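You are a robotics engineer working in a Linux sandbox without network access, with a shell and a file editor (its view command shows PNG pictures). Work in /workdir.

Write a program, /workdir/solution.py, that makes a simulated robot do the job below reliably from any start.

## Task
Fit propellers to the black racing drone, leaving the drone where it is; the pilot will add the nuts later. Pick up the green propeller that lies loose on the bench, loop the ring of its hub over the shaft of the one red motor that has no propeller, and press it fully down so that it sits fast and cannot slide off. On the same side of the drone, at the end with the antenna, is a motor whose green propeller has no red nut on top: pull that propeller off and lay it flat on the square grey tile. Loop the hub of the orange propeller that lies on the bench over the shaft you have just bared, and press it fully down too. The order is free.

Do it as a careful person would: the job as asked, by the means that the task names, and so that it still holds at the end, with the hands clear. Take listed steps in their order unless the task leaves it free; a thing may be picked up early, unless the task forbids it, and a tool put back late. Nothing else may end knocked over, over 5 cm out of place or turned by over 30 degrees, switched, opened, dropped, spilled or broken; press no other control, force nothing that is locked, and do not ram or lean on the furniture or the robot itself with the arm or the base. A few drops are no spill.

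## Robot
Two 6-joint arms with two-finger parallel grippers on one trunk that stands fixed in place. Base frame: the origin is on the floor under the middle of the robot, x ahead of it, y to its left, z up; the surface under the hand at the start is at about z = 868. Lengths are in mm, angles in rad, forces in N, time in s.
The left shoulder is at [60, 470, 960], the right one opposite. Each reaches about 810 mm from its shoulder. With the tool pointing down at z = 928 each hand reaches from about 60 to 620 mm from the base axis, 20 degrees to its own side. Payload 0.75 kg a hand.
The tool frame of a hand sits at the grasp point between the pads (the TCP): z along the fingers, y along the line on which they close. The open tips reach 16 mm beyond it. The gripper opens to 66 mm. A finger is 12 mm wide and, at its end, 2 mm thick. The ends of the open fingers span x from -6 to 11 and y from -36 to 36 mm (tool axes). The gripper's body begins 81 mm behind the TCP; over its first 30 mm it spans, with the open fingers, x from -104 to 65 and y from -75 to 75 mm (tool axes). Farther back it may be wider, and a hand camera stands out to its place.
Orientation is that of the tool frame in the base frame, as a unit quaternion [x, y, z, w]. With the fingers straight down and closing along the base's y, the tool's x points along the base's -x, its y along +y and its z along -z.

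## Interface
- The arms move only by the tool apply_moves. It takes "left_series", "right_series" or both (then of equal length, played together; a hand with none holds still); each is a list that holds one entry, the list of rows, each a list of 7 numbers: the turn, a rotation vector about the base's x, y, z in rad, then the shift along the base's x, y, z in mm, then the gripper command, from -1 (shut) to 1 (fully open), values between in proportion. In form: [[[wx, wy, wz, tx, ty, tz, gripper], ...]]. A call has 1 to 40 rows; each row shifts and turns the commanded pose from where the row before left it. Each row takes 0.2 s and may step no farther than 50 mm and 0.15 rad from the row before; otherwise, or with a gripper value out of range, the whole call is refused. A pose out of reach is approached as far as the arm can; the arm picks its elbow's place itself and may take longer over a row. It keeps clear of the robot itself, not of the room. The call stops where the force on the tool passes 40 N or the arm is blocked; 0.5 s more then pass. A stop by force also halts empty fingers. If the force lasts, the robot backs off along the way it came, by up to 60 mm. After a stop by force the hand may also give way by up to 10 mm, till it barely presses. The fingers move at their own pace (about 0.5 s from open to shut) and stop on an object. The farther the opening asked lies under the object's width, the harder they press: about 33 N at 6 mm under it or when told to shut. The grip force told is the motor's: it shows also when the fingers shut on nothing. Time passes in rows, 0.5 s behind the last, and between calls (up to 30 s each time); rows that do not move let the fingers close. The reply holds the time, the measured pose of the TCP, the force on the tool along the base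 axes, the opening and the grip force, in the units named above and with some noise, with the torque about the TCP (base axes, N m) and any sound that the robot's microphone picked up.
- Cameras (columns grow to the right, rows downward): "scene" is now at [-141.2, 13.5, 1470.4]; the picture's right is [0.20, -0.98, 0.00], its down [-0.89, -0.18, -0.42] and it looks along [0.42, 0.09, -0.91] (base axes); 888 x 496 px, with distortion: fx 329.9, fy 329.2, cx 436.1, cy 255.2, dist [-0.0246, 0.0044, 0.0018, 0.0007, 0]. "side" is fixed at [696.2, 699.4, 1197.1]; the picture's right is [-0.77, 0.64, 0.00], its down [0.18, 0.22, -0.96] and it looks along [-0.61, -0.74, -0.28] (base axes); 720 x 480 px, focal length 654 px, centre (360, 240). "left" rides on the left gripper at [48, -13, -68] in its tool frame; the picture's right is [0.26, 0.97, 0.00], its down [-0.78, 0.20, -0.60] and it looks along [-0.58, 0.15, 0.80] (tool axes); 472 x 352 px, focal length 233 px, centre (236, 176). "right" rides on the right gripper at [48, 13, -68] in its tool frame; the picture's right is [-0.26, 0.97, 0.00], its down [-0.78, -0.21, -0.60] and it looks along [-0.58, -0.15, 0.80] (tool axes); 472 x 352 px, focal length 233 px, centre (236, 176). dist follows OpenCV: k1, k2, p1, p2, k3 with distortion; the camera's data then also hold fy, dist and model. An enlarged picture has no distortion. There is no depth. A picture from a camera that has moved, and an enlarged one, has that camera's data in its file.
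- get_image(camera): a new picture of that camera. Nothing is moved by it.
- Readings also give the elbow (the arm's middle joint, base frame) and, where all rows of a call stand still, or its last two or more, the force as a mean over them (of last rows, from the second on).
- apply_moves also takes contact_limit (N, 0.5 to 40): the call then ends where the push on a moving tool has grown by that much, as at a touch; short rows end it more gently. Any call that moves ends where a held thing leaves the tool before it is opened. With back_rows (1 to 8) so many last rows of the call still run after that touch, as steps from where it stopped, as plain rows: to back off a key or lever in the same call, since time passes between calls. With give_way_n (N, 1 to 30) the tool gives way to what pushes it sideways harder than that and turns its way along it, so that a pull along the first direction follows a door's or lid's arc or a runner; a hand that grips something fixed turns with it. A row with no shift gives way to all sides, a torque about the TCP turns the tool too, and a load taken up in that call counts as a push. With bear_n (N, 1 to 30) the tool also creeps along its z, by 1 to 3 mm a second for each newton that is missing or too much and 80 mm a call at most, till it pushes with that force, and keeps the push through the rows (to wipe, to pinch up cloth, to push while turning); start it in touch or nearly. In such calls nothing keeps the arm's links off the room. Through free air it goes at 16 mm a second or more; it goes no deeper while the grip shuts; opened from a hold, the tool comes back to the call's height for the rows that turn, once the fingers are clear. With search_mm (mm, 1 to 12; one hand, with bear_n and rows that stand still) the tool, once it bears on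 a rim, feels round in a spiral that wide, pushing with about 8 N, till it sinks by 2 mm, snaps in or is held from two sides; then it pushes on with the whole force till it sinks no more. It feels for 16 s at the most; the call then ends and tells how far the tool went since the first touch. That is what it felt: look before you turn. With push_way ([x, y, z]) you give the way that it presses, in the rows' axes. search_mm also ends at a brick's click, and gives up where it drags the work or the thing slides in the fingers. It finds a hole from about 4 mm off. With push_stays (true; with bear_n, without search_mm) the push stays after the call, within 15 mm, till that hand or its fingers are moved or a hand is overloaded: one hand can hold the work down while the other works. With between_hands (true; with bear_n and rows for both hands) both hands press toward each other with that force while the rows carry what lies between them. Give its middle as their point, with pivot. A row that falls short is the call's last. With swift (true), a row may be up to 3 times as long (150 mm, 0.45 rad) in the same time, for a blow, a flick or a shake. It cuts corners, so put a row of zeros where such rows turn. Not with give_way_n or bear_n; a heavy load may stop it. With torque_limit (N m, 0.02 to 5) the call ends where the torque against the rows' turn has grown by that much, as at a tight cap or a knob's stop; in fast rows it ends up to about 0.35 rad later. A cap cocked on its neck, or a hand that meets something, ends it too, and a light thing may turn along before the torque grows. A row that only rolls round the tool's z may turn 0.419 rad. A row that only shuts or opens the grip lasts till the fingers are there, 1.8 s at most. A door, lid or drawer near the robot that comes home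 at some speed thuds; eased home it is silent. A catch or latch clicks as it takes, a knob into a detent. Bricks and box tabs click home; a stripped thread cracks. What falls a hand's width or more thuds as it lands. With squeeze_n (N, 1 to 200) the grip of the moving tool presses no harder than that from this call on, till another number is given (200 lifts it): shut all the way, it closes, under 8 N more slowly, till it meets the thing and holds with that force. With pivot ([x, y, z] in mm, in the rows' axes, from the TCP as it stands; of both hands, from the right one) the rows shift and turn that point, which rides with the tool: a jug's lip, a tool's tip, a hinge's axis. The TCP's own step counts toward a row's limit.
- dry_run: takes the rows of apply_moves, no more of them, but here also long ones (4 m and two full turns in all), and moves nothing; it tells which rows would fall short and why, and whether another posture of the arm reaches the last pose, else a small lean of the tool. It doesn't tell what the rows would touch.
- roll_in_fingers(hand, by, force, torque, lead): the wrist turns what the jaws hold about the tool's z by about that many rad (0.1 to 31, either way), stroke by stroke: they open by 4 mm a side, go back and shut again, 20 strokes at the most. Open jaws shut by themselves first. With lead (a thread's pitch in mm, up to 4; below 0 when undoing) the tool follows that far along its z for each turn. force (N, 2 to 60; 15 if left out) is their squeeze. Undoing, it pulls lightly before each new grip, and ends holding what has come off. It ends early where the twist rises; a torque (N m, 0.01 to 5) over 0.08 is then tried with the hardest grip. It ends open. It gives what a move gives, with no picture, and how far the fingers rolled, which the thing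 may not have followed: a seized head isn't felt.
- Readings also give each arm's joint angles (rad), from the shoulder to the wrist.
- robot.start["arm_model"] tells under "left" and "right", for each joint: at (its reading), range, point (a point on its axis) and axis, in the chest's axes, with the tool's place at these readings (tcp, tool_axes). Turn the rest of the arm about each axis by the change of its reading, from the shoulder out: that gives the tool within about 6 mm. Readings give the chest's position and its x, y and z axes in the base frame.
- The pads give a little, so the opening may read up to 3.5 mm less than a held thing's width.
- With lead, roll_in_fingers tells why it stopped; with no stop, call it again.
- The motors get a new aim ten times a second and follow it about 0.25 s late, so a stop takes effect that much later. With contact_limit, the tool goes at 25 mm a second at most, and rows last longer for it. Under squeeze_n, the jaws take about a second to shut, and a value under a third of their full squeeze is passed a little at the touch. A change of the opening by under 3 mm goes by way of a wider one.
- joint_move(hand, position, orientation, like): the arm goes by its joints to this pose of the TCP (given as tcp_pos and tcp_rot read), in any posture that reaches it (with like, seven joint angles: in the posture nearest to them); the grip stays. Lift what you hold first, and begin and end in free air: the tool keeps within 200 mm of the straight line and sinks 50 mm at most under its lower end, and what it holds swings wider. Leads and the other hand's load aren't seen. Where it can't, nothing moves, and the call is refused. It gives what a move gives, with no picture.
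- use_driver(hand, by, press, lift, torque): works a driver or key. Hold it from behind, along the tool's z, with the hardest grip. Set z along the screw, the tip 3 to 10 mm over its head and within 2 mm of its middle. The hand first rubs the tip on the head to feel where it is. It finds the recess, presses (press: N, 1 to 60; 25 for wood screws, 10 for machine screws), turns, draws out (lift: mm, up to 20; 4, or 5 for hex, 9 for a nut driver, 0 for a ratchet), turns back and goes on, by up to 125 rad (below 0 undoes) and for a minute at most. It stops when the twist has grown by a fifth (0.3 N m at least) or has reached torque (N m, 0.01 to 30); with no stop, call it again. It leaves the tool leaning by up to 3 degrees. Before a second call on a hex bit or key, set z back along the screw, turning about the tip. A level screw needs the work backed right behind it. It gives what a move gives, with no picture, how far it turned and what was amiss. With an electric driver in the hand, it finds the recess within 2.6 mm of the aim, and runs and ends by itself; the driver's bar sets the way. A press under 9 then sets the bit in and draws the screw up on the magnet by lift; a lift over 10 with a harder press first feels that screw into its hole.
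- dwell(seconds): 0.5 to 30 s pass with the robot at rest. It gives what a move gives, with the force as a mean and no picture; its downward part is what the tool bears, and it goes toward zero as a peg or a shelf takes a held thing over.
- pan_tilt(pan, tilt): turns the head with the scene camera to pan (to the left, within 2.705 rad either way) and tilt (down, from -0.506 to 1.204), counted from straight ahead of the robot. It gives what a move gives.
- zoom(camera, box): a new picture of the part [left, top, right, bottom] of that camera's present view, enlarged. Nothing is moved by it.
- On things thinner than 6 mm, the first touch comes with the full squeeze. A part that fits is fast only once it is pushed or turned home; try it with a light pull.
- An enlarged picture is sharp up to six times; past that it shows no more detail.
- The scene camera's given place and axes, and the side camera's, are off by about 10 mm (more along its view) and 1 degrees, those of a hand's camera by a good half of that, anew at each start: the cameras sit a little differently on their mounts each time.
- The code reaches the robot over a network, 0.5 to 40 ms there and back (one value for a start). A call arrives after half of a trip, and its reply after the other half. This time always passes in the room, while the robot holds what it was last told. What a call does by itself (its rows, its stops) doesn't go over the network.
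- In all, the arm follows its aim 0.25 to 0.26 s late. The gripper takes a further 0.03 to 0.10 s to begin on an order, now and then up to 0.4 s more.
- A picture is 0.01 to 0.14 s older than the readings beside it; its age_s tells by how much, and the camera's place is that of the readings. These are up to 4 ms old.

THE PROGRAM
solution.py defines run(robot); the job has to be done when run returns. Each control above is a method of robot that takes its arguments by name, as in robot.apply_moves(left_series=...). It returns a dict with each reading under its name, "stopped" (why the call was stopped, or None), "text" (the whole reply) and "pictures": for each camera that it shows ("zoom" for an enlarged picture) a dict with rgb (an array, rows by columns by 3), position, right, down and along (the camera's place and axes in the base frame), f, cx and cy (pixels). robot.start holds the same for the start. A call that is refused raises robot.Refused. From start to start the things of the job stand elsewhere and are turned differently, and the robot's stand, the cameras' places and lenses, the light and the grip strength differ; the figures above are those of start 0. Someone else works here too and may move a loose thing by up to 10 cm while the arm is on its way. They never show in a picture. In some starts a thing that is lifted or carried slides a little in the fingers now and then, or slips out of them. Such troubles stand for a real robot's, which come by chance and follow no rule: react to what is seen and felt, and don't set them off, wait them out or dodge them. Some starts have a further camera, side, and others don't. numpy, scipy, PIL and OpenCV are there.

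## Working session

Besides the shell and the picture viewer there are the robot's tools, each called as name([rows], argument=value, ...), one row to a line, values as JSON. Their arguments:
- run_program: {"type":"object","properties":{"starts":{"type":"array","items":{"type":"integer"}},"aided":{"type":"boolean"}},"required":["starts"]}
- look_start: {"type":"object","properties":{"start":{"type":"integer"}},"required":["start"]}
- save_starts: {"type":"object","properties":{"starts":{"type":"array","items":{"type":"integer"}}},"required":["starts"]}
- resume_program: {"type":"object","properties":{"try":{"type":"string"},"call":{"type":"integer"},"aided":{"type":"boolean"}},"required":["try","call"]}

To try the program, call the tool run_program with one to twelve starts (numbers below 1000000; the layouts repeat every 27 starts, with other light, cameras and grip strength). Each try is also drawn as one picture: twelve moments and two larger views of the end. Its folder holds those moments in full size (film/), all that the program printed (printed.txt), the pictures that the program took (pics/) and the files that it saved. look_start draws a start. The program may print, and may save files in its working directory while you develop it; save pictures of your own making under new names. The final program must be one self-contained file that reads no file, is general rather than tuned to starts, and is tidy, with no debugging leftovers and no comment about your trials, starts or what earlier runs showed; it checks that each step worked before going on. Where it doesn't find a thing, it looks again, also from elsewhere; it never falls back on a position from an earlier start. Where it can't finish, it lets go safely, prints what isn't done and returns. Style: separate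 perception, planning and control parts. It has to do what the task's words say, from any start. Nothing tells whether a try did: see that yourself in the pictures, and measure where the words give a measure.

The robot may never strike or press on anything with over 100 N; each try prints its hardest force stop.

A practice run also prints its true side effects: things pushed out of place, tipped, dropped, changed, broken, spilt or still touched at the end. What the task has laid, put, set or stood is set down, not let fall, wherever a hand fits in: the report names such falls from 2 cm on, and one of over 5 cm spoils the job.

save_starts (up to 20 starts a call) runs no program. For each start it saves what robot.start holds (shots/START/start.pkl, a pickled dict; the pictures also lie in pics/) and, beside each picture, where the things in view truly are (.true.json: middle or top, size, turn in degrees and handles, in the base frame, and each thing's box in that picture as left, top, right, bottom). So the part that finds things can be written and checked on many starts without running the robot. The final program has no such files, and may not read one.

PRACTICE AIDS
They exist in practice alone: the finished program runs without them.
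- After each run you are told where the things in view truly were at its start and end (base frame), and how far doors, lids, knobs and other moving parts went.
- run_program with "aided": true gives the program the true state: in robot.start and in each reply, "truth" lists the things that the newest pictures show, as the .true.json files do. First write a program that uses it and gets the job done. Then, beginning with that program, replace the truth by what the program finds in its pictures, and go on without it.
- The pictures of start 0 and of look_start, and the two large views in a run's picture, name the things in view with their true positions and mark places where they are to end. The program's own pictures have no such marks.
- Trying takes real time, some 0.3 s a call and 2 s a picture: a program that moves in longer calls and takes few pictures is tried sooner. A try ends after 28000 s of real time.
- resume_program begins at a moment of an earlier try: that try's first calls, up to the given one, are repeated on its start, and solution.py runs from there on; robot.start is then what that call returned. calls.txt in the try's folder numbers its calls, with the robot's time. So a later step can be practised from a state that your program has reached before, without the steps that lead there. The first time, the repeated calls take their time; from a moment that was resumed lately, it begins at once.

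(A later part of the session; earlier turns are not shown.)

```bash
cd /workdir && ./mk.sh final && cat fin/p1_geom.py fin/p2_things.py
```

```text
1803 solution.py
"""Fits two propellers to a racing drone and lays the one taken off on the tile.

Lengths are in mm, angles in rad, forces in N.
"""
import contextlib
import itertools
import re
from dataclasses import dataclass, field, replace

import cv2
import numpy as np
from scipy import ndimage, optimize
from scipy.spatial.transform import Rotation

# ======================================================================
# Geometry
# ======================================================================

UP = np.array([0.0, 0.0, 1.0])


class Trouble(Exception):
    """A step did not work out."""


def unit(v):
    return v / np.linalg.norm(v, axis=-1, keepdims=True)


def heading(angle):
    """The level unit vector(s) at this angle from the base's x."""
    return np.stack([np.cos(angle), np.sin(angle), np.zeros_like(angle, float)], -1)


def bearing(v):
    return np.arctan2(v[1], v[0])


def wrap(angle, period=2 * np.pi):
    return (angle + period / 2) % period - period / 2


def turn(rotvec):
    return Rotation.from_rotvec(rotvec).as_matrix()


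def rotvec_of(matrix):
    return Rotation.from_matrix(matrix).as_rotvec()


def turn_between(a, b):
    """The smallest rotation that takes the unit vector a to b."""
    axis = np.cross(a, b)
    return turn(axis / np.sinc(np.arctan2(np.linalg.norm(axis), a @ b) / np.pi))


def angle_between(a, b):
    return np.arctan2(np.linalg.norm(np.cross(a, b)), a @ b)


def tool_axes(yaw, lean=0.0):
    """Fingers down, the hand camera on the side `yaw`, the wrist leant to that side by `lean`."""
    side = heading(yaw)
    x = side * np.cos(lean) - UP * np.sin(lean)
    z = -UP * np.cos(lean) - side * np.sin(lean)
    return np.column_stack([x, np.cross(z, x), z])


@dataclass
class Pose:
    place: np.ndarray
    axes: np.ndarray
    quality: float = 0.0

    @property
    def axis(self):
        return self.axes[:, 2]

    def at(self, local):
        return self.place + np.asarray(local, float) @ self.axes.T

    def local(self, points):
        return (points - self.place) @ self.axes

    def carry(self, pose):
        """A pose given in this frame, in the base frame."""
        return replace(pose, place=self.at(pose.place), axes=self.axes @ pose.axes)

    def relate(self, pose):
        """A pose given in the base frame, in this frame."""
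        return replace(pose, place=self.local(pose.place), axes=self.axes.T @ pose.axes)


def best_of(poses):
    return max(poses, key=lambda pose: pose.quality)


@dataclass
class View:
    """A pinhole camera, with the picture that it took if there is one."""
    position: np.ndarray
    axes: np.ndarray        # columns: right, down, along
    f: float
    centre: np.ndarray
    size: np.ndarray
    rgb: np.ndarray = None
    clear: np.ndarray = None    # the pixels that nothing known is in front of

    @classmethod
    def of(cls, picture):
        axes = np.column_stack([picture[k] for k in ("right", "down", "along")])
        rgb = np.asarray(picture["rgb"], np.float32)
        return cls(np.array(picture["position"], float), Rotation.from_matrix(axes).as_matrix(),
                   picture["f"], np.array([picture["cx"], picture["cy"]]),
                   np.array(rgb.shape[1::-1]), rgb, np.pad(np.ones(np.array(rgb.shape[:2]) - 6, np.uint8), 3))

    def project(self, points):
        local = (points - self.position) @ self.axes
        return self.centre + self.f * local[..., :2] / np.maximum(local[..., 2:], 1.0)

    def ray(self, pixels):
        flat = (np.asarray(pixels) - self.centre) / self.f
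        return np.concatenate([flat, np.ones_like(flat[..., :1])], -1) @ self.axes.T

    def on_level(self, pixels, z):
        ray = self.ray(pixels)
        return self.position + ray * (z - self.position[2]) / ray[..., 2:]

    def scale(self, point):
        """Pixels per mm at this point."""
        return self.f / ((point - self.position) @ self.axes[:, 2])

    def shows(self, pixels):
        cells = np.clip(pixels, 0, self.size - 1).astype(int)
        return self.clear[cells[..., 1], cells[..., 0]] > 0

    def behind(self, bodies):
        """This view without what these convex bodies hide."""
        clear = self.clear.copy()
        for points in bodies:
            hull = cv2.convexHull(np.clip(self.project(points), -2e4, 2e4).astype(np.int32))
            cv2.fillConvexPoly(clear, hull, 0)
            cv2.polylines(clear, [hull], True, 0, 6)
        return replace(self, clear=clear)

    def without(self, tint):
        """This view without what has this tint."""
        tinted = cv2.dilate((tint(cv2.blur(self.rgb, (3, 3))) > 0.5).astype(np.uint8), np.ones((5, 5), np.uint8))
        return replace(self, clear=self.clear * (1 - tinted))


class Chain:
    """The kinematics of one arm."""

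    def __init__(self, model, chest, chest_axes):
        self.used = [i for i, (low, high) in enumerate(model["range"]) if high > low]
        axes = np.array(chest_axes, float)
        self.zero = np.array(model["at"])[self.used]
        self.limits = np.array(model["range"])[self.used]
        self.points = np.array(model["point"])[self.used] @ axes + chest
        self.axes = unit(np.array(model["axis"])[self.used] @ axes)
        self.tcp = np.array(model["tcp"]) @ axes + chest
        self.tool = Rotation.from_matrix((np.array(model["tool_axes"]) @ axes).T).as_matrix()
        self.shoulder, elbow, wrist = self.points[[1, 2, 4]]
        self.upper_arm, self.forearm = np.linalg.norm([elbow - self.shoulder, wrist - elbow], axis=1)
        self.hand_length = np.linalg.norm(self.tcp - wrist)

    def forward(self, q):
        """The TCP, the tool's axes and the Jacobian at these joint angles."""
        rot, shift, axes, points = np.eye(3), np.zeros(3), [], []
        for axis, point, angle in zip(self.axes, self.points, q - self.zero):
            axes.append(rot @ axis)
            points.append(rot @ point + shift)
            step = turn(axis * angle)
            shift = shift + rot @ (point - step @ point)
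            rot = rot @ step
        tcp, axes = rot @ self.tcp + shift, np.array(axes)
        return tcp, rot @ self.tool, np.vstack([np.cross(axes, tcp - points).T, axes.T])

    def wrist_at(self, tcp, axes):
        return tcp - self.hand_length * axes[:, 2] - self.shoulder

    def spare_reach(self, tcp, axes):
        return self.upper_arm + self.forearm - np.linalg.norm(self.wrist_at(tcp, axes))

    def wrist_angles(self, tcp, axes):
        """How far the wrist is bent, and how far it is rolled from the one roll that it cannot pass."""
        wrist = self.wrist_at(tcp, axes)
        reach = np.linalg.norm(wrist)
        dip = np.arccos(min(1.0, (reach ** 2 + self.forearm ** 2 - self.upper_arm ** 2) / (2 * reach * self.forearm)))
        forearm = turn(unit(np.cross(UP, wrist)) * dip) @ unit(wrist) @ axes
        return np.arccos(forearm[2]), bearing(forearm)


# ======================================================================
# The things of the job
# ======================================================================

BENCH = 868.0

# A propeller's frame lies in the underside of its hub, with x along a blade.
HUB_RADIUS, HUB_HEIGHT, HUB_CHAMFER, BORE_RADIUS = 6.67, 6.87, 0.3, 2.55
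HUB_MIDDLE = np.array([0.0, 0.0, HUB_HEIGHT / 2])
BLADE_SPACING = 2 * np.pi / 3
BLADE_SWEEP = np.radians(6)
# Distance along the blade; offset and height of its leading edge; the same of its trailing edge.
BLADE = np.array([[5.4, 3.4, 4.7, -4.6, 3.0], [8.8, 3.5, 5.2, -5.7, 2.3], [12.8, 3.5, 6.6, -8.5, 0.8],
                  [16.7, 3.5, 7.7, -11.4, 0.1], [20.6, 3.5, 7.8, -12.4, 0.0], [27.5, 3.3, 8.2, -12.5, 0.4],
                  [35.3, 2.7, 8.2, -11.4, 2.2], [43.2, 2.1, 8.1, -10.7, 3.6], [51.0, 0.9, 8.0, -10.5, 4.5],
                  [56.9, -0.8, 7.9, -10.8, 5.2], [60.8, -3.9, 7.6, -11.2, 5.9]])

# A motor's frame lies in the upper rim of its bell.
RIM_LEVEL = BENCH + 27.7
SHAFT_TOP = np.array([0.0, 0.0, 17.0])
SEAT = np.array([0.0, 0.0, 1.2])
SHAFT_DOT = 1.12
MOTOR_SPACING, HALF_TRACK = 165.0, 104.0     # between the motors of one side, and from them to the middle
BODY_LENGTH, BODY_WIDTH, BODY_TOP = 160.0, 32.0, 8.0
ANTENNA_LEVEL = BENCH + 104.0

# The tile's frame lies in the middle of its top.
TILE_SIDE, TILE_THICKNESS = 130.0, 7.0

# A hand's frame has the tool's axes and lies between the very ends of the fingers.
FINGERTIPS = np.array([0.0, 0.0, 16.0])
FULL_OPENING = 66.0


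def chroma(rgb):
    rgb = np.asarray(rgb, np.float32)
    return (rgb + 6.0) / (rgb.sum(-1, keepdims=True) + 18.0)


def ramp(value, low, high):
    return np.clip((value - low) / (high - low), 0, 1)


def greenness(rgb):
    return ramp(chroma(rgb)[..., 1], 0.355, 0.39)


def deep_greenness(rgb):
    colour = chroma(rgb)
    return ramp(colour[..., 1] - colour[..., 0], 0.14, 0.26) * greenness(rgb)


def orangeness(rgb):
    colour = chroma(rgb)
    return ramp(colour[..., 0], 0.44, 0.5) * ramp(colour[..., 1] - colour[..., 2], 0.08, 0.14)


def redness(rgb):
    colour = chroma(rgb)
    return ramp(colour[..., 0] - colour[..., 1], 0.12, 0.22) * ramp(colour[..., 1] - colour[..., 2], 0.08, 0.03)


def dullness(rgb):
    return ramp(np.abs(chroma(rgb) - 1 / 3).sum(-1), 0.3, 0.2)


@dataclass(frozen=True)
class Paint:
    name: str
    hub: tuple
    blade: tuple
    tint: callable


GREEN = Paint("green", (25, 175, 90), (150, 180, 70), greenness)
ORANGE = Paint("orange", (200, 92, 25), (175, 105, 25), orangeness)
MOTOR_RED = (130, 40, 50)


@dataclass
class Propeller(Pose):
    paint: Paint = GREEN
    sense: int = 1          # which of the two mirror images it is
    mounted: bool = False   # whether it is on a shaft


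def revolve(*profile):
    """Points on circles about z, one for each (radius, height)."""
    ring = heading(np.linspace(0, 2 * np.pi, 72, endpoint=False))
    return np.vstack([radius * ring + height * UP for radius, height in profile])


HUB_BODY = revolve((HUB_RADIUS - HUB_CHAMFER, 0), (HUB_RADIUS, HUB_CHAMFER),
                   (HUB_RADIUS, HUB_HEIGHT - HUB_CHAMFER), (HUB_RADIUS - HUB_CHAMFER, HUB_HEIGHT))
BELL_BODY = revolve((13.09, 0), (13.68, -1.47), (13.68, -14.46))
SHAFT_BODY = revolve((2.44, 1.07), (2.44, 15.05), (2.0, SHAFT_TOP[2]))


def blade_edges(along, sense, inset=0.0):
    """Points on both edges of the blade that lies along x, `inset` inside them."""
    lead, lead_z, trail, trail_z = (np.interp(along, BLADE[:, 0], BLADE[:, k]) for k in range(1, 5))
    chord = lead - trail
    return np.vstack([np.column_stack([along, sense * (trail + chord * share), trail_z + (lead_z - trail_z) * share])
                      for share in (1 - inset / chord, inset / chord)])


def blade_outlines(sense, inset):
    """Points round all three blades, `inset` inside their edges."""
    tip = [(BLADE[-1, 0] - inset, sense * offset, 6.7) for offset in np.linspace(-5.5, -9.5, 5)]
    blade = np.vstack([blade_edges(np.arange(10, 58, 2.0), sense, inset), tip])
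    return np.vstack([blade @ turn(UP * k * BLADE_SPACING).T for k in range(3)])


def gap_angles(propeller):
    """The directions in which the blades leave most room near the hub."""
    return (np.arange(3) + 0.5) * BLADE_SPACING + propeller.sense * BLADE_SWEEP


def leans(propeller):
    return angle_between(propeller.axis, UP) > np.radians(7)


def propeller_bodies(propeller):
    """Convex pieces that make up the propeller."""
    pieces = [blade_edges(along, propeller.sense) for along in (BLADE[:4, 0], BLADE[3:, 0])]
    blades = [piece @ turn(UP * k * BLADE_SPACING).T for k in range(3) for piece in pieces]
    return [propeller.at(points) for points in [HUB_BODY, *blades]]


def finger_bodies(width, length):
    """The last `length` of both fingers at this opening, in the hand's frame."""
    end = [(x, y, 0) for x in (-5.05, 5.05) for y in (0, 1.5)]
    root = [(x, y, -length) for x in (-5.05 - 0.39 * length, 5.05 + 0.195 * length)
            for y in (0.09 * length, 1.5 + 0.46 * length)]
    finger = np.array(end + root) + [0, width / 2, 0]
    return [finger, finger * [1, -1, 1]]
```

```bash
cd /workdir && cat fin/p3_fit.py
```

```text
# ======================================================================
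# Perception: fitting outlines
# ======================================================================

def sample(image, pixels):
    """The image's values at these pixel positions, interpolated."""
    flat = (np.asarray(pixels, np.float32) - 0.5).reshape(-1, 2)
    padded = np.resize(flat, (-(-len(flat) // 1024), 1024, 2))
    values = cv2.remap(image, padded, None, cv2.INTER_LINEAR, borderMode=cv2.BORDER_REPLICATE)
    return values.reshape(-1, *image.shape[2:])[:len(flat)].reshape(*pixels.shape[:-1], *image.shape[2:])


def blur(image, sigma):
    return cv2.GaussianBlur(image, (0, 0), float(sigma))


def any_edge(inside, outside):
    return np.linalg.norm(inside - outside, axis=-1) / ((inside + outside).mean(-1) + 60.0)


def faint_edge(inside, outside):
    return 5.0 * any_edge(inside, outside)


def dark_inside(inside, outside):
    return 1.7 * np.maximum((outside - inside).mean(-1), 0) / ((inside + outside).mean(-1) + 30.0)


def coloured_inside(colour):
    def cue(inside, outside):
        inner, outer = (np.linalg.norm(chroma(side) - chroma(colour), axis=-1) for side in (inside, outside))
        return 3.0 * np.maximum(outer - inner, 0)
    return cue


@dataclass
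class Part:
    """A convex piece of a thing, and how its outline shows in a picture."""
    points: np.ndarray
    cue: callable
    weight: float = 1.0
    above: float = -np.inf      # only the outline above this height is a real one


def outline(view, part, pose, spacing=3.0):
    """Points of the part that lie on its outline in this view, their pixels and outward normals."""
    pixels = view.project(pose.at(part.points))
    hull = cv2.convexHull(pixels.astype(np.float32), returnPoints=False)[:, 0]
    hull = np.r_[hull, hull[0]]
    sides = np.diff(pixels[hull], axis=0) + 1e-9
    along = np.r_[0, np.cumsum(np.linalg.norm(sides, axis=1))]
    stops = np.linspace(0, along[-1], int(np.clip(along[-1] / spacing, 16, 240)), endpoint=False)
    side = np.searchsorted(along, stops, "right") - 1
    share = ((stops - along[side]) / np.diff(along)[side])[:, None]
    local = part.points[hull[side]] * (1 - share) + part.points[hull[side + 1]] * share
    normals = unit(sides[side, ::-1] * [1, -1])
    pixels = view.project(pose.at(local))
    good = view.shows(pixels) & (local[:, 2] > part.above)
    return local[good], pixels[good], normals[good]


def edge_strength(image, cue, pixels, normals, gap):
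    return cue(sample(image, pixels - gap * normals), sample(image, pixels + gap * normals))


def search_pose(view, parts, pose, reach, depth):
    """The place within `reach` across the view and `depth` along it where the outlines match best."""
    span = reach * view.scale(pose.place)
    step = max(1.5, span / 14)
    image = blur(view.rgb, 0.55 * step)
    ticks = np.arange(-14, 15) * step
    ticks = ticks[abs(ticks) <= abs(span) + 1e-6]
    shifts = np.stack(np.meshgrid(ticks, ticks), -1).reshape(-1, 1, 2)
    sight = unit(pose.place - view.position)
    found = []
    for farther in np.linspace(-depth, depth, 7 if depth > 5 else 3):
        trial = replace(pose, place=pose.place + farther * sight)
        score, total = np.zeros(len(shifts)), 1e-6
        for part in parts:
            _, pixels, normals = outline(view, part, trial, 2 * step)
            if len(pixels):
                strength = edge_strength(image, part.cue, pixels + shifts, normals, step)
                score += part.weight * np.tanh(strength / 0.25).sum(1)
                total += part.weight * len(pixels)
        best = np.argmax(score)
        place = trial.place + view.axes[:, :2] @ shifts[best, 0] / view.scale(trial.place)
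        found.append(replace(pose, place=place, quality=score[best] / total))
    return best_of(found)


def find_edges(image, cue, pixels, normals, reach):
    """How far along each normal the edge lies, and how much to trust it."""
    offsets = np.arange(-reach - 1, reach + 1.01, 0.5)
    points = pixels[:, None] + offsets[:, None] * normals[:, None]
    strength = edge_strength(image, cue, points, normals[:, None], 1.25)
    peak = np.argmax((strength * np.exp(-0.5 * (offsets / (1.3 * reach)) ** 2))[:, 2:-2], 1) + 2
    change = edge_strength(image, lambda a, b: ((a - b) ** 2).sum(-1), points, normals[:, None], 0.75)
    found = offsets[peak]
    for _ in range(3):
        mass = change * np.exp(-0.5 * ((offsets - found[:, None]) / 1.2) ** 2) + 1e-9
        found = (mass * offsets).sum(1) / mass.sum(1)
    return found, np.tanh(strength[np.arange(len(peak)), peak] / 0.15)


def edge_equations(view, image, part, pose, reach):
    """For each outline point: how it moves with the pose, its miss, its trust and its weight."""
    local, pixels, normals = outline(view, part, pose)
    if not len(local):
        return np.zeros((0, 9))
    arms = local @ pose.axes.T
    motions = [*np.eye(3), *(np.cross(axis, arms) * 0.01 for axis in pose.axes.T)]
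    moves = [((view.project(pose.place + arms + 0.1 * motion) - pixels) * normals).sum(1) * 10 for motion in motions]
    return np.column_stack([*moves, *find_edges(image, part.cue, pixels, normals, reach),
                            np.full(len(local), part.weight)])


def refine_pose(sights, pose, tilt=0.0, spin=0.0, reaches=(6, 4, 3, 2.5, 2.5, 2.5)):
    """Moves the pose until its outlines lie on the edges; `tilt` and `spin` are how unsure its axes are."""
    images = [blur(view.rgb, 0.8) for view, _ in sights]
    stiffness = np.diag([0.02] * 3 + [8e-4 / max(unsure, 1e-5) ** 2 for unsure in (tilt, tilt, spin)])
    turned = np.zeros(3)
    for reach in reaches:
        table = np.vstack([edge_equations(view, image, part, pose, reach)
                           for (view, parts), image in zip(sights, images) for part in parts])
        if len(table) < 20:
            return replace(pose, quality=0.0)
        rows, (misses, trust, weights) = table[:, :6], table[:, 6:].T
        step = np.zeros(6)
        for _ in range(8):
            weight = weights * trust / (1 + ((misses - rows @ step) / (0.25 * reach)) ** 2) ** 2
            step = np.linalg.solve(rows.T @ (rows * weight[:, None]) + stiffness,
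                                   rows.T @ (weight * misses) - stiffness @ np.r_[0, 0, 0, turned])
        turned += step[3:]
        pose = replace(pose, place=pose.place + step[:3], axes=pose.axes @ turn(step[3:] * 0.01),
                       quality=np.average(trust * (abs(misses - rows @ step) < 1.0), weights=weights))
    return pose


def hub_parts(paint):
    return [Part(HUB_BODY, coloured_inside(paint.hub)),
            Part(HUB_BODY[HUB_BODY[:, 2] > HUB_MIDDLE[2]], any_edge, 0.4),
            Part(revolve((BORE_RADIUS, HUB_HEIGHT)), any_edge, 0.7)]


BELL_PARTS = [Part(BELL_BODY, coloured_inside(MOTOR_RED)),
              Part(revolve((11.24, 0)), dark_inside, 0.7),
              Part(revolve((13.09, 0)), any_edge, 0.3)]
SHAFT_PARTS = [Part(SHAFT_BODY, any_edge), Part(revolve((SHAFT_DOT, SHAFT_TOP[2])), dark_inside, 2.0)]
TILE_PARTS = [Part(np.array([(x, y, 0.0) for x in (-1, 1) for y in (-1, 1)]) * TILE_SIDE / 2, faint_edge)]


def fit_hub(view, guess, reach, depth, tilt):
    parts = hub_parts(guess.paint)
    pose = refine_pose([(view, parts)], search_pose(view, parts, guess, reach, depth))
    return refine_pose([(view, parts)], pose, tilt)


def fit_bell(view, guess, reach, depth, tilt):
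    return refine_pose([(view, BELL_PARTS)], search_pose(view, BELL_PARTS, guess, reach, depth), tilt)


def fit_motor(view, guess, reach, depth, tilt):
    bell = fit_bell(view, guess, reach, depth, tilt)
    return refine_pose([(view, BELL_PARTS + SHAFT_PARTS)], bell, tilt, reaches=(9, 6, 4, 3, 2.5, 2.5))


def fit_fingers(wide, wide_width, near, near_width):
    """Where the fingertips are, from a view of the open and one of the nearly shut fingers."""
    sights = [(view, [Part(body, dark_inside, above=-11.5) for body in finger_bodies(width, 12)])
              for view, width in ((wide, wide_width), (near, near_width))]
    pose = search_pose(*sights[0], Pose(np.zeros(3), np.eye(3)), 13, 15)
    pose = refine_pose(sights[:1], search_pose(*sights[0], pose, 3, 3), reaches=(8, 6, 4, 3))
    return refine_pose(sights, search_pose(*sights[1], pose, 1.5, 0), reaches=(6, 4, 3, 3))


def blade_matcher(view, hub):
    """A function that tells how well propellers of this hub's paint, in given poses, lie on the blades in the view."""
    colours = chroma(blur(view.rgb, 0.5 * view.scale(hub.place)))
    likeness = -np.linalg.norm(colours - chroma(hub.paint.blade), axis=-1)

    def match(middles, axes, sense, inset):
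        inner, outer = (view.project(middles[:, None] + (blade_outlines(sense, side) - HUB_MIDDLE) @ axes.swapaxes(1, 2))
                        for side in (inset, -inset))
        seen = view.shows(inner) & view.shows(outer)
        votes = np.tanh((sample(likeness, inner) - sample(likeness, outer)) / 0.05) * seen
        return votes.sum(1) / (seen.sum(1) + 8)
    return match


def fit_blades(view, hub):
    """The propeller with this hub, turned so that its blades lie on those in the view."""
    match, found = blade_matcher(view, hub), []
    axes = hub.axes @ turn(np.radians(np.arange(0, 120, 0.5))[:, None] * UP)
    for sense in (1, -1):
        score = ndimage.gaussian_filter1d(match(hub.at([HUB_MIDDLE]), axes, sense, 1.2), 2, mode="wrap")
        found.append(replace(hub, axes=axes[score.argmax()], sense=sense, quality=score.max()))
    return best_of(found)


def fit_lean(view, hub):
    """The propeller about this hub, leant and turned so that its blades lie on those in the view."""
    match, middle, found = blade_matcher(view, hub), hub.at(HUB_MIDDLE), []

    def poses(trials):
        """Middles and axes for rows of: lean about x and y, turn, shift along the line of sight."""
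        return (middle + trials[:, 3:] * unit(middle - view.position),
                turn(trials[:, :3] * [1, 1, 0]) @ turn(trials[:, :3] * UP))

    tilts = [tilt for tilt in itertools.product(range(-36, 37, 9), repeat=2) if np.hypot(*tilt) < 38]
    grid = np.radians([(*tilt, angle, 0) for tilt in tilts for angle in np.arange(0, 120, 2.5)])
    moves = np.array(list(itertools.product((0, -1, 1), repeat=4))) * [0.08, 0.08, 0.022, 6]
    for sense in (1, -1):
        for best in grid[np.argsort(-match(*poses(grid), sense, 2.2))[:3]]:
            for stride in (1, 1, 0.6, 0.6, 0.4, 0.3, 0.2, 0.1):
                trials = best + stride * moves
                score = match(*poses(trials), sense, 1.0 + 0.6 * stride) - (trials[:, 3] / 120) ** 2
                best = trials[score.argmax()]
            (place,), (axes,) = poses(best[None])
            found.append(replace(hub, place=place - axes @ HUB_MIDDLE, axes=axes, sense=sense, quality=score.max()))
    return best_of(found)


def fit_propeller(near, wide, guess):
    """A propeller that lies flat or leans on something, from a near view of its hub and a wide one of its blades."""
    hub = fit_hub(near, guess, 7, 25, 0.08)
    flat = leaning = fit_blades(wide, hub)
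    leaning_hub = hub
    for _ in range(3):
        leaning = fit_lean(wide, leaning_hub)
        leaning_hub = fit_hub(near, leaning, 4, 12, 0.08)
    if leans(leaning_hub) and leaning_hub.quality + leaning.quality > hub.quality + flat.quality + 0.05:
        hub, flat = leaning_hub, leaning
    return replace(flat, place=hub.place, quality=min(hub.quality, 1.5 * flat.quality))


def fit_shaft_top(view, motor, reach=2.5):
    """The motor shifted so that its shaft ends in the black dot seen, which also shows through a hub's bore."""
    grey = blur(view.rgb.mean(-1), 1.0)
    top = motor.at(SHAFT_TOP)
    ticks = np.arange(-reach, reach + 0.01, 0.05)
    shifts = np.stack(np.meshgrid(ticks, ticks), -1) @ motor.axes[:, :2].T
    ring = heading(np.linspace(0, 2 * np.pi, 40, endpoint=False)) @ motor.axes.T
    middles = view.project(top + shifts)[:, :, None] - view.project(top)
    inner, outer = (sample(grey, middles + view.project(top + (SHAFT_DOT + side) * ring)) for side in (-0.17, 0.17))
    score = ndimage.gaussian_filter(np.tanh(2.5 * (outer - inner) / (outer + inner + 20)).mean(-1), 1.5)
    best = np.unravel_index(score.argmax(), score.shape)
    return replace(motor, place=motor.place + shifts[best], quality=score[best])


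def track_motor(view, hub, motor):
    """The motor as seen round and through a hub that is held over it; its quality is that of the shaft's dot."""
    dot = fit_shaft_top(view, motor, 2.0)
    if dot.quality > 0.7:
        return dot
    bell = fit_bell(view.behind(propeller_bodies(hub)), motor, 5, 0, 0.0)
    if bell.quality > 0.35:
        motor = replace(motor, place=view.on_level(view.project(bell.place), motor.place[2]))
    return best_of([replace(motor, quality=0.33), fit_shaft_top(view, motor, 1.3)])
```

```bash
cd /workdir && cat fin/p4_spot.py fin/p5_survey.py; cat expC.py; ls runs | tail -5
```

```text
# ======================================================================
# Perception: spotting things in a wide view
# ======================================================================

WORKSPACE = np.array([[80.0, -680.0], [760.0, 680.0]])


class PlanView:
    """What a view shows of one level, redrawn as seen from straight above."""
    STEP = 2.0

    def __init__(self, view, level):
        corners = view.on_level(np.array([(0, 0), (0, 1), (1, 0), (1, 1)]) * view.size, level)[:, :2]
        low, high = np.clip([corners.min(0), corners.max(0)], *WORKSPACE)
        ticks = [np.arange(a, b + 20, self.STEP) for a, b in zip(low, high)]
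        self.points = np.stack(np.meshgrid(*ticks, [level], indexing="ij"), -1)[:, :, 0]
        pixels = view.project(self.points)
        self.seen = view.shows(pixels).astype(np.float32)
        self.rgb = sample(blur(view.rgb, 0.4 * self.STEP * view.scale(self.points.mean((0, 1)))), pixels)

    def tinted(self, tint):
        return tint(self.rgb) * self.seen

    def peaks(self, score, least, apart):
        """The cells where the score has a peak, the highest first."""
        score, found = score.copy(), []
        while score.max() > least:
            cell = np.unravel_index(score.argmax(), score.shape)
            found.append(cell)
            score[np.linalg.norm(self.points - self.points[cell], axis=-1) < apart] = -np.inf
        return found


def spot_patches(view, level, tint, radius, least):
    """Places where a disc of this radius is filled to at least this share with the tint."""
    plan = PlanView(view, level)
    share = blur(plan.tinted(tint), 0.6 * radius / plan.STEP)
    return [Pose(plan.points[cell], np.eye(3), share[cell]) for cell in plan.peaks(share, least, 3 * radius)]


def spot_propellers(view, level, paint):
    """Three-bladed shapes of this paint, taking the undersides of their hubs to be on this level."""
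    plan = PlanView(view, level + HUB_MIDDLE[2])
    tinted = plan.tinted(paint.tint)
    core = blur(tinted, 1.5)
    cells = np.argwhere(core > 0.4)
    if not len(cells):
        return []
    angles = np.radians(np.arange(0, 360, 5))
    spokes = heading(angles)[:, None, 1::-1] * np.arange(11, 52, 5)[:, None] / plan.STEP
    pixels = cells[:, None, None, ::-1] + 0.5 + spokes
    filled = (sample(tinted, pixels).sum(2) + 0.3) / (sample(plan.seen, pixels).sum(2) + 1)
    blades = ndimage.maximum_filter1d(filled, 3, mode="wrap").reshape(len(cells), 3, -1)
    gaps = np.roll(ndimage.uniform_filter1d(filled, 9, mode="wrap"), 12, 1).reshape(len(cells), 3, -1)
    match = (blades.min(1) + 2 * blades.mean(1)) / 3 - 2 * gaps.mean(1)
    score = np.zeros_like(core)
    score[tuple(cells.T)] = match.max(1)
    score = blur(score, 1.0)
    return [Propeller(plan.points[cell] - HUB_MIDDLE, np.eye(3), score[cell], paint)
            for cell in plan.peaks(score, 0.3, 35)]


def spot_tile(view, levels):
    """The plain grey square of the tile's size that stands out best on any of these levels."""
    plans = [PlanView(view, level) for level in levels]
    return best_of(square_in(plan, angle) for plan in plans for angle in np.radians(np.arange(0, 90, 3)))


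def square_in(plan, angle):
    """The best plain grey square with its sides at this angle."""
    half, length = round(TILE_SIDE / 2 / plan.STEP), 13
    shape = np.array(plan.seen.shape[::-1])
    size = int(np.hypot(*shape))
    warp = cv2.getRotationMatrix2D(((shape - 1) / 2).tolist(), -np.degrees(angle), 1)
    warp[:, 2] += (size - shape) / 2
    light = np.log(plan.rgb + 8)
    layers = np.dstack([light.mean(-1), 3 * (light[..., 0] - light[..., 2]), plan.seen, dullness(plan.rgb)])
    turned = cv2.warpAffine(layers, warp, (size, size))
    seen = cv2.erode(turned[..., 2], np.ones((3, 3)))
    sides, clutter = [], (1 - turned[..., 3]) * seen
    for across, along in ((0, 1), (1, 0)):
        slope = np.gradient(turned[..., :2], axis=across) * seen[..., None]
        slope = ndimage.uniform_filter1d(slope - ndimage.uniform_filter1d(slope, 9, across), length, along)
        line = np.tanh((slope ** 2).sum(-1) / 0.025 ** 2) * seen
        clutter = clutter + line
        line = ndimage.gaussian_filter1d(ndimage.maximum_filter1d(line, 3, across), 1.0, across)
        line = ndimage.uniform_filter1d(line + 0.4 * (1 - seen), 2 * half - length, along)
        sides += [np.roll(line, shift, across) for shift in (-half, half)]
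    clutter = ndimage.uniform_filter(clutter + 0.3 * (1 - seen), 2 * half - 10)
    score = (np.min(sides, 0) + np.mean(sides, 0)) / 2 - clutter
    row, column = np.unravel_index(score.argmax(), score.shape)
    cell = cv2.invertAffineTransform(warp) @ [column, row, 1]
    return Pose(plan.points[0, 0] + np.r_[cell[::-1], 0] * plan.STEP, turn(UP * angle), score[row, column])


def share_of(view, tint, points):
    """How much of these points shows the tint."""
    pixels = view.project(points)
    seen = view.shows(pixels)
    return float((tint(sample(view.rgb, pixels)) * seen).sum() / (seen.sum() + 1))


# ======================================================================
# Perception: telling the things of the job apart
# ======================================================================

def apart(a, b):
    """The level distance between two poses."""
    return np.linalg.norm((a.place - b.place)[:2])


def nearest(poses, guess, within):
    return min((pose for pose in poses if apart(pose, guess) < within), key=lambda pose: apart(pose, guess),
               default=None)


def distinct(poses):
    """These poses without the poorer sightings of the same thing."""
    kept = []
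    for pose in sorted(poses, key=lambda pose: -pose.quality):
        if nearest(kept, pose, 25) is None:
            kept.append(pose)
    return kept


def propellers_in(view, paint, mounted):
    """The propellers in this view that are on a motor, or else those that are not."""
    level = RIM_LEVEL + SEAT[2] if mounted else BENCH
    around_hub = revolve((9, 0), (11, -3), (13, 0), (13, -6))
    return [replace(propeller, mounted=mounted) for propeller in spot_propellers(view, level, paint)
            if (share_of(view, redness, propeller.at(around_hub)) > 0.08) == mounted]


def is_on_shaft(view, propeller):
    """Whether a view from above shows a red bell in all three gaps between the blades."""
    fans = [heading(gap + np.radians(np.arange(-20, 21, 5))) for gap in gap_angles(propeller)]
    patches = [np.vstack([radius * fan - depth * UP for radius in (9, 11, 13) for depth in (1, 6)]) for fan in fans]
    return min(share_of(view, redness, propeller.at(patch)) for patch in patches) > 0.12


def motors_in(view):
    """Red patches of a motor's size on the motors' level."""
    return [replace(patch, place=patch.place + 5 * UP) for patch in spot_patches(view, RIM_LEVEL - 5, redness, 13, 0.2)]


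def bare_motors_in(view):
    hub_top = revolve((3.5, 8), (5.5, 8), (12, 6), (20, 6))
    return [motor for motor in motors_in(view)
            if max(share_of(view, paint.tint, motor.at(hub_top)) for paint in (GREEN, ORANGE)) < 0.2]


def nutless_share(view, propeller):
    """How much of the hub's top is in sight, which a nut would cover."""
    hub = fit_hub(view, propeller, 8, 15, 0.0)
    return hub.quality * share_of(view, deep_greenness, hub.at(revolve((3.6, HUB_HEIGHT), (5.4, HUB_HEIGHT))))


@dataclass
class Drone:
    front: Pose             # the motor that has no propeller at first
    rear: Pose              # the motor whose propeller has no nut
    antenna: np.ndarray

    @property
    def across(self):
        """From the side of the job's two motors to the far side."""
        across = unit(np.cross(UP, self.rear.place - self.front.place))
        return across * np.sign(across @ (self.antenna - self.rear.place))

    @property
    def middle(self):
        return (self.front.place + self.rear.place) / 2 + HALF_TRACK * self.across

    @property
    def motors(self):
        return [replace(motor, place=motor.place + far * self.across)
                for far in (0, 2 * HALF_TRACK) for motor in (self.front, self.rear)]

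    @property
    def high_points(self):
        """Points on the motors and on the top of the body."""
        along = unit(self.front.place - self.rear.place)
        body = [self.middle + x * along + y * self.across + BODY_TOP * UP
                for x in np.linspace(-BODY_LENGTH, BODY_LENGTH, 25) / 2 for y in (-BODY_WIDTH / 2, 0, BODY_WIDTH / 2)]
        return np.vstack([body, *(motor.at(part[::4]) for motor in self.motors for part in (BELL_BODY, SHAFT_BODY))])

    def moved_to(self, sightings, place):
        """The drone shifted so that a motor stands where the sighting nearest to this place has it."""
        for seen in sorted(sightings, key=lambda seen: apart(seen, place)):
            motor = nearest(self.motors, seen, 35)
            if motor:
                shift = seen.place - motor.place
                return Drone(*(replace(own, place=own.place + shift) for own in (self.front, self.rear)),
                             self.antenna + shift)
        return self


def find_drone(views, zoom):
    """The two motors of the job and the antenna, or None; `zoom` gives a close view of a place."""
    propellers = distinct(found for view in views for found in propellers_in(view, GREEN, mounted=True))
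    motors = distinct(found for view in views for found in bare_motors_in(view))
    antennas = [found for view in views for found in spot_patches(view, ANTENNA_LEVEL, deep_greenness, 12, 0.35)]
    pairs = []
    for motor, propeller in itertools.product(motors, propellers):
        antenna = nearest(antennas, propeller, MOTOR_SPACING + 25)
        if abs(apart(motor, propeller) - MOTOR_SPACING) < 25 and antenna:
            bare = fit_motor(zoom(motor.place), motor, 10, 15, 0.0).quality
            nutless = nutless_share(zoom(propeller.place), propeller)
            if bare > 0.5 and nutless > 0.25:
                rear = Pose(propeller.place - SEAT, np.eye(3))
                pairs.append((bare * nutless, Drone(motor, rear, antenna.place)))
    return max(pairs, key=lambda pair: pair[0])[1] if pairs else None


def find_tile(views):
    tile = best_of(spot_tile(view.without(greenness), [BENCH + TILE_THICKNESS]) for view in views)
    return tile if tile.quality > 0.6 else None


def trace_tile(view, guess):
    """The tile as measured in a hand's view if it lies near the guess, or None."""
    view = view.without(greenness)
    tile = refine_pose([(view, TILE_PARTS)], search_pose(view, TILE_PARTS, guess, 20, 10), 0.1, 0.05, (8, 6, 4, 3, 3))
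    return tile if tile.quality > 0.6 else None


def fit_tile(view):
    """The tile as measured in a hand's view wherever it lies, or None."""
    spotted = spot_tile(view.without(greenness), BENCH + TILE_THICKNESS + np.array([-9.0, 0.0, 9.0]))
    return trace_tile(view, spotted) if spotted.quality > 0.3 else None


def find_bare_motor(views, guess):
    return nearest([found for view in views for found in bare_motors_in(view)], guess, 40)


def find_propeller_for(views, paint, motor, expected, others):
    """The propeller of this paint, loose or on the motor, that is nearest to where it is expected, or else to the motor."""
    mounted, loose = (distinct(found for view in views for found in propellers_in(view, paint, on_motor))
                      for on_motor in (True, False))
    candidates = [found for found in mounted if apart(found, motor) < 40]
    candidates += [found for found in loose if not nearest(candidates + others, found, 35)]
    return nearest(candidates, expected, 160) if expected else nearest(candidates, motor, np.inf)

_DONE = set(); _RNG = []
_travel = Arm.travel
def _dropping(arm, goal, *a):
    if not _RNG: _RNG.append(np.random.default_rng(int(arm.rig.robot.start['pictures']['scene']['rgb'].sum())))
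    rng = _RNG[0]; by = traceback.extract_stack()[-2].name
    if arm.held:
        key = (arm.held.paint.name, arm.held.sense); start = arm.hand.place; way = goal.place - start; length = np.linalg.norm(way[:2]); share = None
        if key not in _DONE and length > 40:
            if by == 'carry_to_tile': share = rng.uniform(0.03, 0.8)
            elif by == 'carry_toward' and key[0] == 'green' and rng.random() < .6: share = 1 - rng.uniform(0, 100) / length
            elif by == 'see_motor_from': share = rng.uniform(0, 0.45) if key[0] == 'green' else rng.uniform(0.2, 1)
        if share is not None:
            _DONE.add(key); _travel(arm, easy_pose(arm.chain, start + share * way, arm.side), *a)
            arm.grip(26); arm.grip(HOLD_OPENING)
            raise Trouble('TEST RELEASE %s at %s' % (key, arm.hand.place.round()))
    _travel(arm, goal, *a)
Arm.travel = _dropping
034_start8
035_start0
035_start2
035_start5
035_start7
```

```bash
cd /workdir && ls runs | tr '\n' ' ' && for r in runs/03[0-5]*; do echo "== $r"; grep -E "heard|PRESS_HOME|LET_GO|PULL_OFF" $r/log.txt | cut -c1-70 | tr '\n' ';' | sed 's/ t=[0-9]*[^;]*//g' | cut -c1-900; echo; done
```

```text
003_start0 004_start0 005_start0 006_start1 007_start1 008_start2 009_start3 010_start0 011_start0 012_start0 013_start4 014_start4 015_start4 016_start0 017_start0 018_start0 018_start1 019_start0 019_start1 020_start0 021_start0 022_start10 022_start11 022_start12 022_start5 022_start6 022_start7 022_start8 022_start9 023_start0 024_start0 024_start1 025_start0 025_start1 025_start2 025_start3 025_start4 025_start5 026_start0 026_start1 026_start3 027_start13 027_start3 027_start4 027_start5 028_start0 028_start1 028_start5 029_start0 030_start14 030_start15 030_start16 030_start17 031_start18 031_start19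 031_start20 031_start21 031_start22 031_start23 032_start16 032_start22 033_start16 033_start18 034_start0 034_start1 034_start2 034_start4 034_start5 034_start6 034_start7 034_start8 035_start0 035_start2 035_start5 035_start7 == runs/030_start14
#170 PRESS_HOME;#178 heard: snap;#179 LET_GO;#250 PULL_OFF;#251 heard: pop;#275 LET_GO;#459 PRESS_HOME;#466 heard: snap;#467 LET_GO;

== runs/030_start15
#145 PRESS_HOME;#153 heard: snap;#154 LET_GO;#214 PULL_OFF;#215 heard: pop;#236 LET_GO;#290 LET_GO;#455 PRESS_HOME;#462 heard: snap;#463 LET_GO;

== runs/030_start16
#127 PRESS_HOME;#135 heard: snap;#136 LET_GO;#203 PULL_OFF;#204 heard: pop;#225 LET_GO;#364 PRESS_HOME;#371 heard: snap;#372 LET_GO;

== runs/030_start17
#136 PRESS_HOME;#142 heard: snap;#143 LET_GO;#235 PULL_OFF;#236 heard: pop;#260 LET_GO;#383 PRESS_HOME;#390 heard: snap;#391 LET_GO;

== runs/031_start18
#138 PRESS_HOME;#147 heard: snap;#148 LET_GO;#220 PULL_OFF;#222 heard: pop;#243 LET_GO;#356 PRESS_HOME;#365 heard: snap;#366 LET_GO;

== runs/031_start19
#128 PRESS_HOME;#134 heard: snap;#135 LET_GO;#201 PULL_OFF;#202 heard: pop;#222 LET_GO;#356 PRESS_HOME;#362 heard: snap;#363 LET_GO;

== runs/031_start20
#142 PRESS_HOME;#149 heard: snap;#150 LET_GO;#227 PULL_OFF;#228 heard: pop;#250 LET_GO;#327 LET_GO;#457 PRESS_HOME;#464 heard: snap;#465 LET_GO;#466 heard: pop;#521 heard: snap;#524 PRESS_HOME;#525 LET_GO;#526 heard: pop;#575 heard: snap;#579 heard: pop;#580 PRESS_HOME;#581 heard: snap;#582 LET_GO;#583 heard: pop;#624 PRESS_HOME;#626 heard: snap;#627 LET_GO;#628 heard: pop;#674 heard: snap;#675 PRESS_HOME;#676 LET_GO;

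== runs/031_start21
#165 heard: thud, thud;#290 PULL_OFF;#291 heard: pop;#312 LET_GO;#462 LET_GO;#568 PRESS_HOME;#573 heard: snap;#574 LET_GO;

== runs/031_start22
#136 PRESS_HOME;#145 heard: snap;#146 LET_GO;#209 heard: pop;#210 PULL_OFF;#235 LET_GO;#583 PRESS_HOME;#589 heard: snap;#590 LET_GO;

== runs/031_start23
#68 heard: thud;#200 PULL_OFF;#201 heard: pop;#222 LET_GO;#363 PRESS_HOME;#371 LET_GO;#453 PRESS_HOME;#467 LET_GO;#517 PRESS_HOME;#531 LET_GO;

== runs/032_start16
#70 PULL_OFF;#71 heard: pop;#93 LET_GO;#210 LET_GO;#352 PRESS_HOME;#359 heard: snap;#360 LET_GO;#488 PRESS_HOME;#495 heard: snap;#496 LET_GO;#497 heard: pop;#552 PRESS_HOME;#553 heard: snap;#554 LET_GO;

== runs/032_start22
#65 PULL_OFF;#66 heard: pop;#88 LET_GO;#222 PRESS_HOME;#229 heard: snap;#230 LET_GO;#231 heard: pop;#282 heard: snap;#283 PRESS_HOME;#284 LET_GO;#384 PRESS_HOME;#390 heard: snap;#391 LET_GO;

== runs/033_start16
#89 LET_GO;#150 LET_GO;#287 LET_GO;#375 LET_GO;#538 LET_GO;#633 LET_GO;

== runs/033_start18
#78 LET_GO;#143 LET_GO;#213 LET_GO;#294 LET_GO;#398 LET_GO;#478 LET_GO;

== runs/034_start0
#61 PULL_OFF;#62 heard: pop;

== runs/034_start1
#57 heard: pop;#58 PULL_OFF;#71 heard: thud;

== runs/034_start2
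#51 PULL_OFF;#52 heard: pop;

== runs/034_start4
#58 PULL_OFF;#59 heard: pop;#72 heard: thud;

== runs/034_start5
#60 PULL_OFF;#61 heard: pop;

== runs/034_start6
#81 PULL_OFF;#82 heard: pop;

== runs/034_start7
#68 PULL_OFF;#69 heard: pop;

== runs/034_start8
#64 PULL_OFF;#65 heard: pop;

== runs/035_start0
#66 heard: pop;#67 PULL_OFF;#80 heard: thud;#176 LET_GO;#388 PRESS_HOME;#394 heard: snap;#395 LET_GO;#810 PRESS_HOME;#818 heard: snap;#819 LET_GO;#820 heard: pop;#871 heard: snap;#879 PRESS_HOME;#880 LET_GO;#881 heard: pop;#958 PRESS_HOME;#972 LET_GO;#1037 PRESS_HOME;#1051 LET_GO;#1054 heard: pop;#1096 heard: snap;#1097 PRESS_HOME;#1098 LET_GO;

== runs/035_start2
#80 PULL_OFF;#81 heard: pop;#93 heard: thud;#229 LET_GO;#463 PRESS_HOME;#468 heard: snap;#469 LET_GO;#707 PRESS_HOME;#715 heard: snap;#716 LET_GO;

== runs/035_start5
#83 PULL_OFF;#84 heard: pop;#187 LET_GO;#271 LET_GO;#818 PRESS_HOME;#823 heard: snap;#824 LET_GO;#1069 PRESS_HOME;#1075 heard: snap;#1076 LET_GO;

== runs/035_start7
#82 PULL_OFF;#83 heard: pop;#94 heard: thud;#295 LET_GO;#624 PRESS_HOME;#628 heard: snap;#629 LET_GO;#807 PRESS_HOME;#814 heard: snap;#815 LET_GO;
```

```bash
cd /workdir && awk '/^#36[2-9] |^#37[0-5] |^#45[2-9] |^#46[0-9] |^#470 /' runs/031_start23/log.txt | cut -c1-150; echo; awk '/^#81[0-9] |^#82[0-3] |^#87[0-9] |^#88[0-4] /' runs/035_start0/log.txt | cut -c1-150
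```

```text
#363   hub [344.78 -14.04 916.56] tilt [-3.9  3.7] q 0.73
#363   load err [-0.11  0.04  2.75] tilt [30.7 -2.7] w 11.2 8.5
#363   ring moved [-0.25 -0.35 -0.01] q 0.49
#363     beside [0.39 0.48] above -4.1
#363 PRESS_HOME t=487
#364     nudge [-0.2 -0.5 -2.5] got [ 0.2  0.6 -0.8] F [2.3 7.4 5.4]
#365     nudge [-0.4 -1.1 -2.5] got [ 0.   0.1 -0.9] F [ 3.6 10.9  6.8]
#366     nudge [-0.4 -1.3 -2.5] got [-0.  -1.3 -2.2] F [2.3 8.2 4.4]
#367     nudge [-0.2  0.  -2.5] got [ 0.  -0.5 -1.6] F [1.  5.3 5.1]
#368     nudge [-0.2  0.5 -2.5] got [ 0.6  0.6 -3.8] F [0.  4.3 5.6]
#369     nudge [-0.5 -0.2 -2.5] got [ 0.5 -0.  -5.6] F [0.  3.4 7.2]
#370     nudge [-0.7 -0.2 -2.5] got [ 0.2 -0.3 -1.8] F [1.  2.1 5.8]
#371     nudge [-0.8  0.1 -2.6] got [ 0.6  0.3 -0.5] F [1.5 4.3 8.4]
#371 LET_GO t=501
#372   grip 26.0 26.0 0.5
#373     nudge [-0.   0.4  5.4] got [-1.6 -0.2  2.5] F [ -4.9 -11.8  -3.8]
#374     nudge [ 0.4  1.4 17.9] got [-1.1  2.1 15.7] F [ 0.7 -1.5 -8.5]
#375   travel right [ 344.  -12. 1043.] miss [2.4 7.3 2.5] rot 0.3
#452   grip 9.0 12.4 13.0
#453   hub [345.63 -14.18 901.07] tilt [1.5 4.7] q 0.68
#453   load err [ 0.68  0.19 -0.32] tilt [33.  -1.9] w 12.4 13.0
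#453 PRESS_HOME t=610
#454     nudge [-0.1 -0.2 -2.5] got [ 0.4  0.8 -0.2] F [2.2 5.3 5.3]
#455     nudge [-0.5 -1.  -2.4] got [ 0.7  0.7 -1.3] F [3.1 8.8 8.1]
#456     nudge [-1.3 -1.8 -2.3] got [ 0.3 -0.4 -0.1] F [ 7.9 17.1  7.6]
#457     nudge [-1.6 -1.4 -2.4] got [-0.4 -0.5  0.2] F [ 8.4 16.5  3.8]
#458     nudge [-1.2 -0.9 -2.4] got [-0.5 -0.1  0. ] F [ 7.2 12.9  8.2]
#459     nudge [-0.8 -0.8 -2.4] got [-0.5 -0.  -0.2] F [ 7.  16.6  8.4]
#460     nudge [-0.3 -0.8 -2.4] got [0.1 0.1 0. ] F [ 3.  11.   8.5]
#461     nudge [-0.4 -0.9 -2.4] got [ 0.4  0.4 -0.2] F [ 6.3 14.  10.6]
#462     nudge [-0.9 -1.3 -2.4] got [ 0.  -0.3  0. ] F [ 7.2 18.  11. ]
#463     nudge [-0.9 -1.  -2.4] got [-0.2 -0.2  0. ] F [ 5.2 17.6 11.1]
#464     nudge [-0.7 -0.8 -2.4] got [-0.3 -0.   0. ] F [ 7.4 17.1 11.4]
#465     nudge [-0.4 -0.8 -2.4] got [ 0.   0.1 -0.1] F [ 5.1 16.7 13.7]
#466     nudge [-0.4 -0.9 -2.4] got [-0.1 -0.  -0.1] F [ 6.  17.3 14.6]
#467     nudge [-0.4 -0.9 -2.4] got [0.1 0.  0. ] F [ 3.9 13.4 15.2]
#467 LET_GO t=635
#468   grip 26.0 26.4 0.0
#469     nudge [0.4 1.2 7.7] got [-1.9 -5.6  1. ] F [ -8.5 -15.8  -2.2]
#470     nudge [ 2.3  7.5 21.7] got [ 2.7  5.5 19.7] F [ -4.5 -11.7  -5.1]

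#810   hub [299.63 -33.2  911.72] tilt [0.7 2. ] q 0.62
#810   hub [299.64 -33.2  911.72] tilt [0.6 2. ] q 0.61
#810   hub [299.64 -33.2  911.72] tilt [0.6 2. ] q 0.61
#810   load err [ 0.18 -0.04  0.67] tilt [31.3 -0.6] w 12.0 20.1
#810   ring moved [ 0.45 -0.1  -0.  ] q 0.90
#810     beside [0.04 0.11] above -3.0
#810 PRESS_HOME t=1349 front left mot [184.  87. 889.] rear left prop [295. 386. 879.] rear left moto [300. -31. 889.] front left pro [184.  99. 901.]
#811     nudge [-0.1 -0.1 -2.5] got [-0.3 -0.  -2.6] F [2.5 1.2 6.1]
#812     nudge [ 0.2 -0.2 -2.5] got [-0.3  0.5 -0.6] F [1.1 0.2 6.1]
#813     nudge [ 0.5 -0.7 -2.5] got [-0.1  0.3 -1.9] F [1.9 0.2 7.4]
#814     nudge [ 0.6 -1.  -2.5] got [ 0.2 -0.4 -1.6] F [-0.2  1.2  7.2]
#815     nudge [ 0.4 -0.6 -2.5] got [ 0.2 -0.3 -2.1] F [1.  1.7 6.1]
#816     nudge [ 0.2 -0.4 -2.5] got [ 0.3  0.  -2.4] F [-0.2  1.6  6.1]
#817     nudge [-0.1 -0.4 -2.5] got [ 0.2 -0.  -2. ] F [ 0.9 -1.1  6.1]
#818 heard: snap
#818     nudge [-0.4 -0.4 -2.5] got [ 0.5  0.7 -1. ] F [2.7 0.5 9.3]
#819     nudge [-0.9 -1.1 -1.5] got [0.1 0.2 0. ] F [4.1 2.1 9.6]
#819 LET_GO t=1365 front left mot [185.  87. 889.] rear left prop [295. 386. 879.] rear left moto [302. -30. 889.] front left pro [184.  99. 901.] ant
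#820 heard: pop
#820   grip 26.0 26.0 0.0
#821     nudge [0.3 0.6 5.1] got [-2.5 -2.   0.4] F [-3.3 -5.5 -5.3]
#822     nudge [ 2.8  2.9 19.8] got [ 2.8  3.  17. ] F [ 0.5  2.  -8.7]
#823   travel right [ 301.  -31. 1043.] miss [ 3.2  2.1 -1. ] rot 0.2
#870     creep [ 0.   0.  -0.5] z 901.9
#871 heard: snap
#871     creep [-0.  -0.1 -0.4] z 901.7
#872     creep [-0.1 -0.1 -0.4] z 901.6
#873     creep [-0.1 -0.1 -0.4] z 901.6
#874     creep [-0.1 -0.1 -0.4] z 901.6
#875   hub [300.45 -32.21 897.48] tilt [0.4 0.4] q 0.62
#876     creep [-0.1  0.  -0.4] z 901.5
#877   hub [300.4  -32.15 897.42] tilt [0.4 0.5] q 0.61
#877   SUNK [-0.05 -0.21  0.45]
#878   grip 7.5 12.0 24.1
#879   hub [300.67 -31.28 897.59] tilt [-0.3  0.6] q 0.54
#879   hub [300.71 -31.29 897.64] tilt [-0.6  0.7] q 0.55
#879   hub [300.72 -31.3  897.64] tilt [-0.7  0.8] q 0.55
#879   load err [-0.03 -0.08  0.78] tilt [30.2 -0.8] w 12.0 24.1
#879 PRESS_HOME t=1455 front left mot [186.  88. 889.] rear left prop [295. 386. 879.] rear left moto [302. -29. 889.] front left pro [185. 100. 901.]
#880     nudge [ 0.  -0.  -1.5] got [1.  0.5 0. ] F [4.1 2.5 8.4]
#880 LET_GO t=1457 front left mot [186.  88. 889.] rear left prop [295. 386. 879.] rear left moto [303. -29. 889.] front left pro [185. 100. 901.] ant
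#881 heard: pop
#881   grip 26.0 26.0 0.0
#882     nudge [0.1 0.4 4.9] got [-1.  -2.   0.8] F [-4.2 -7.1 -4.3]
#883     nudge [ 0.8  2.5 19.1] got [ 1.5  2.8 17.6] F [ 1.3  1.3 -9.1]
#884   travel right [ 302.  -30. 1043.] miss [ 2.6  3.1 -1.4] rot 0.1
```

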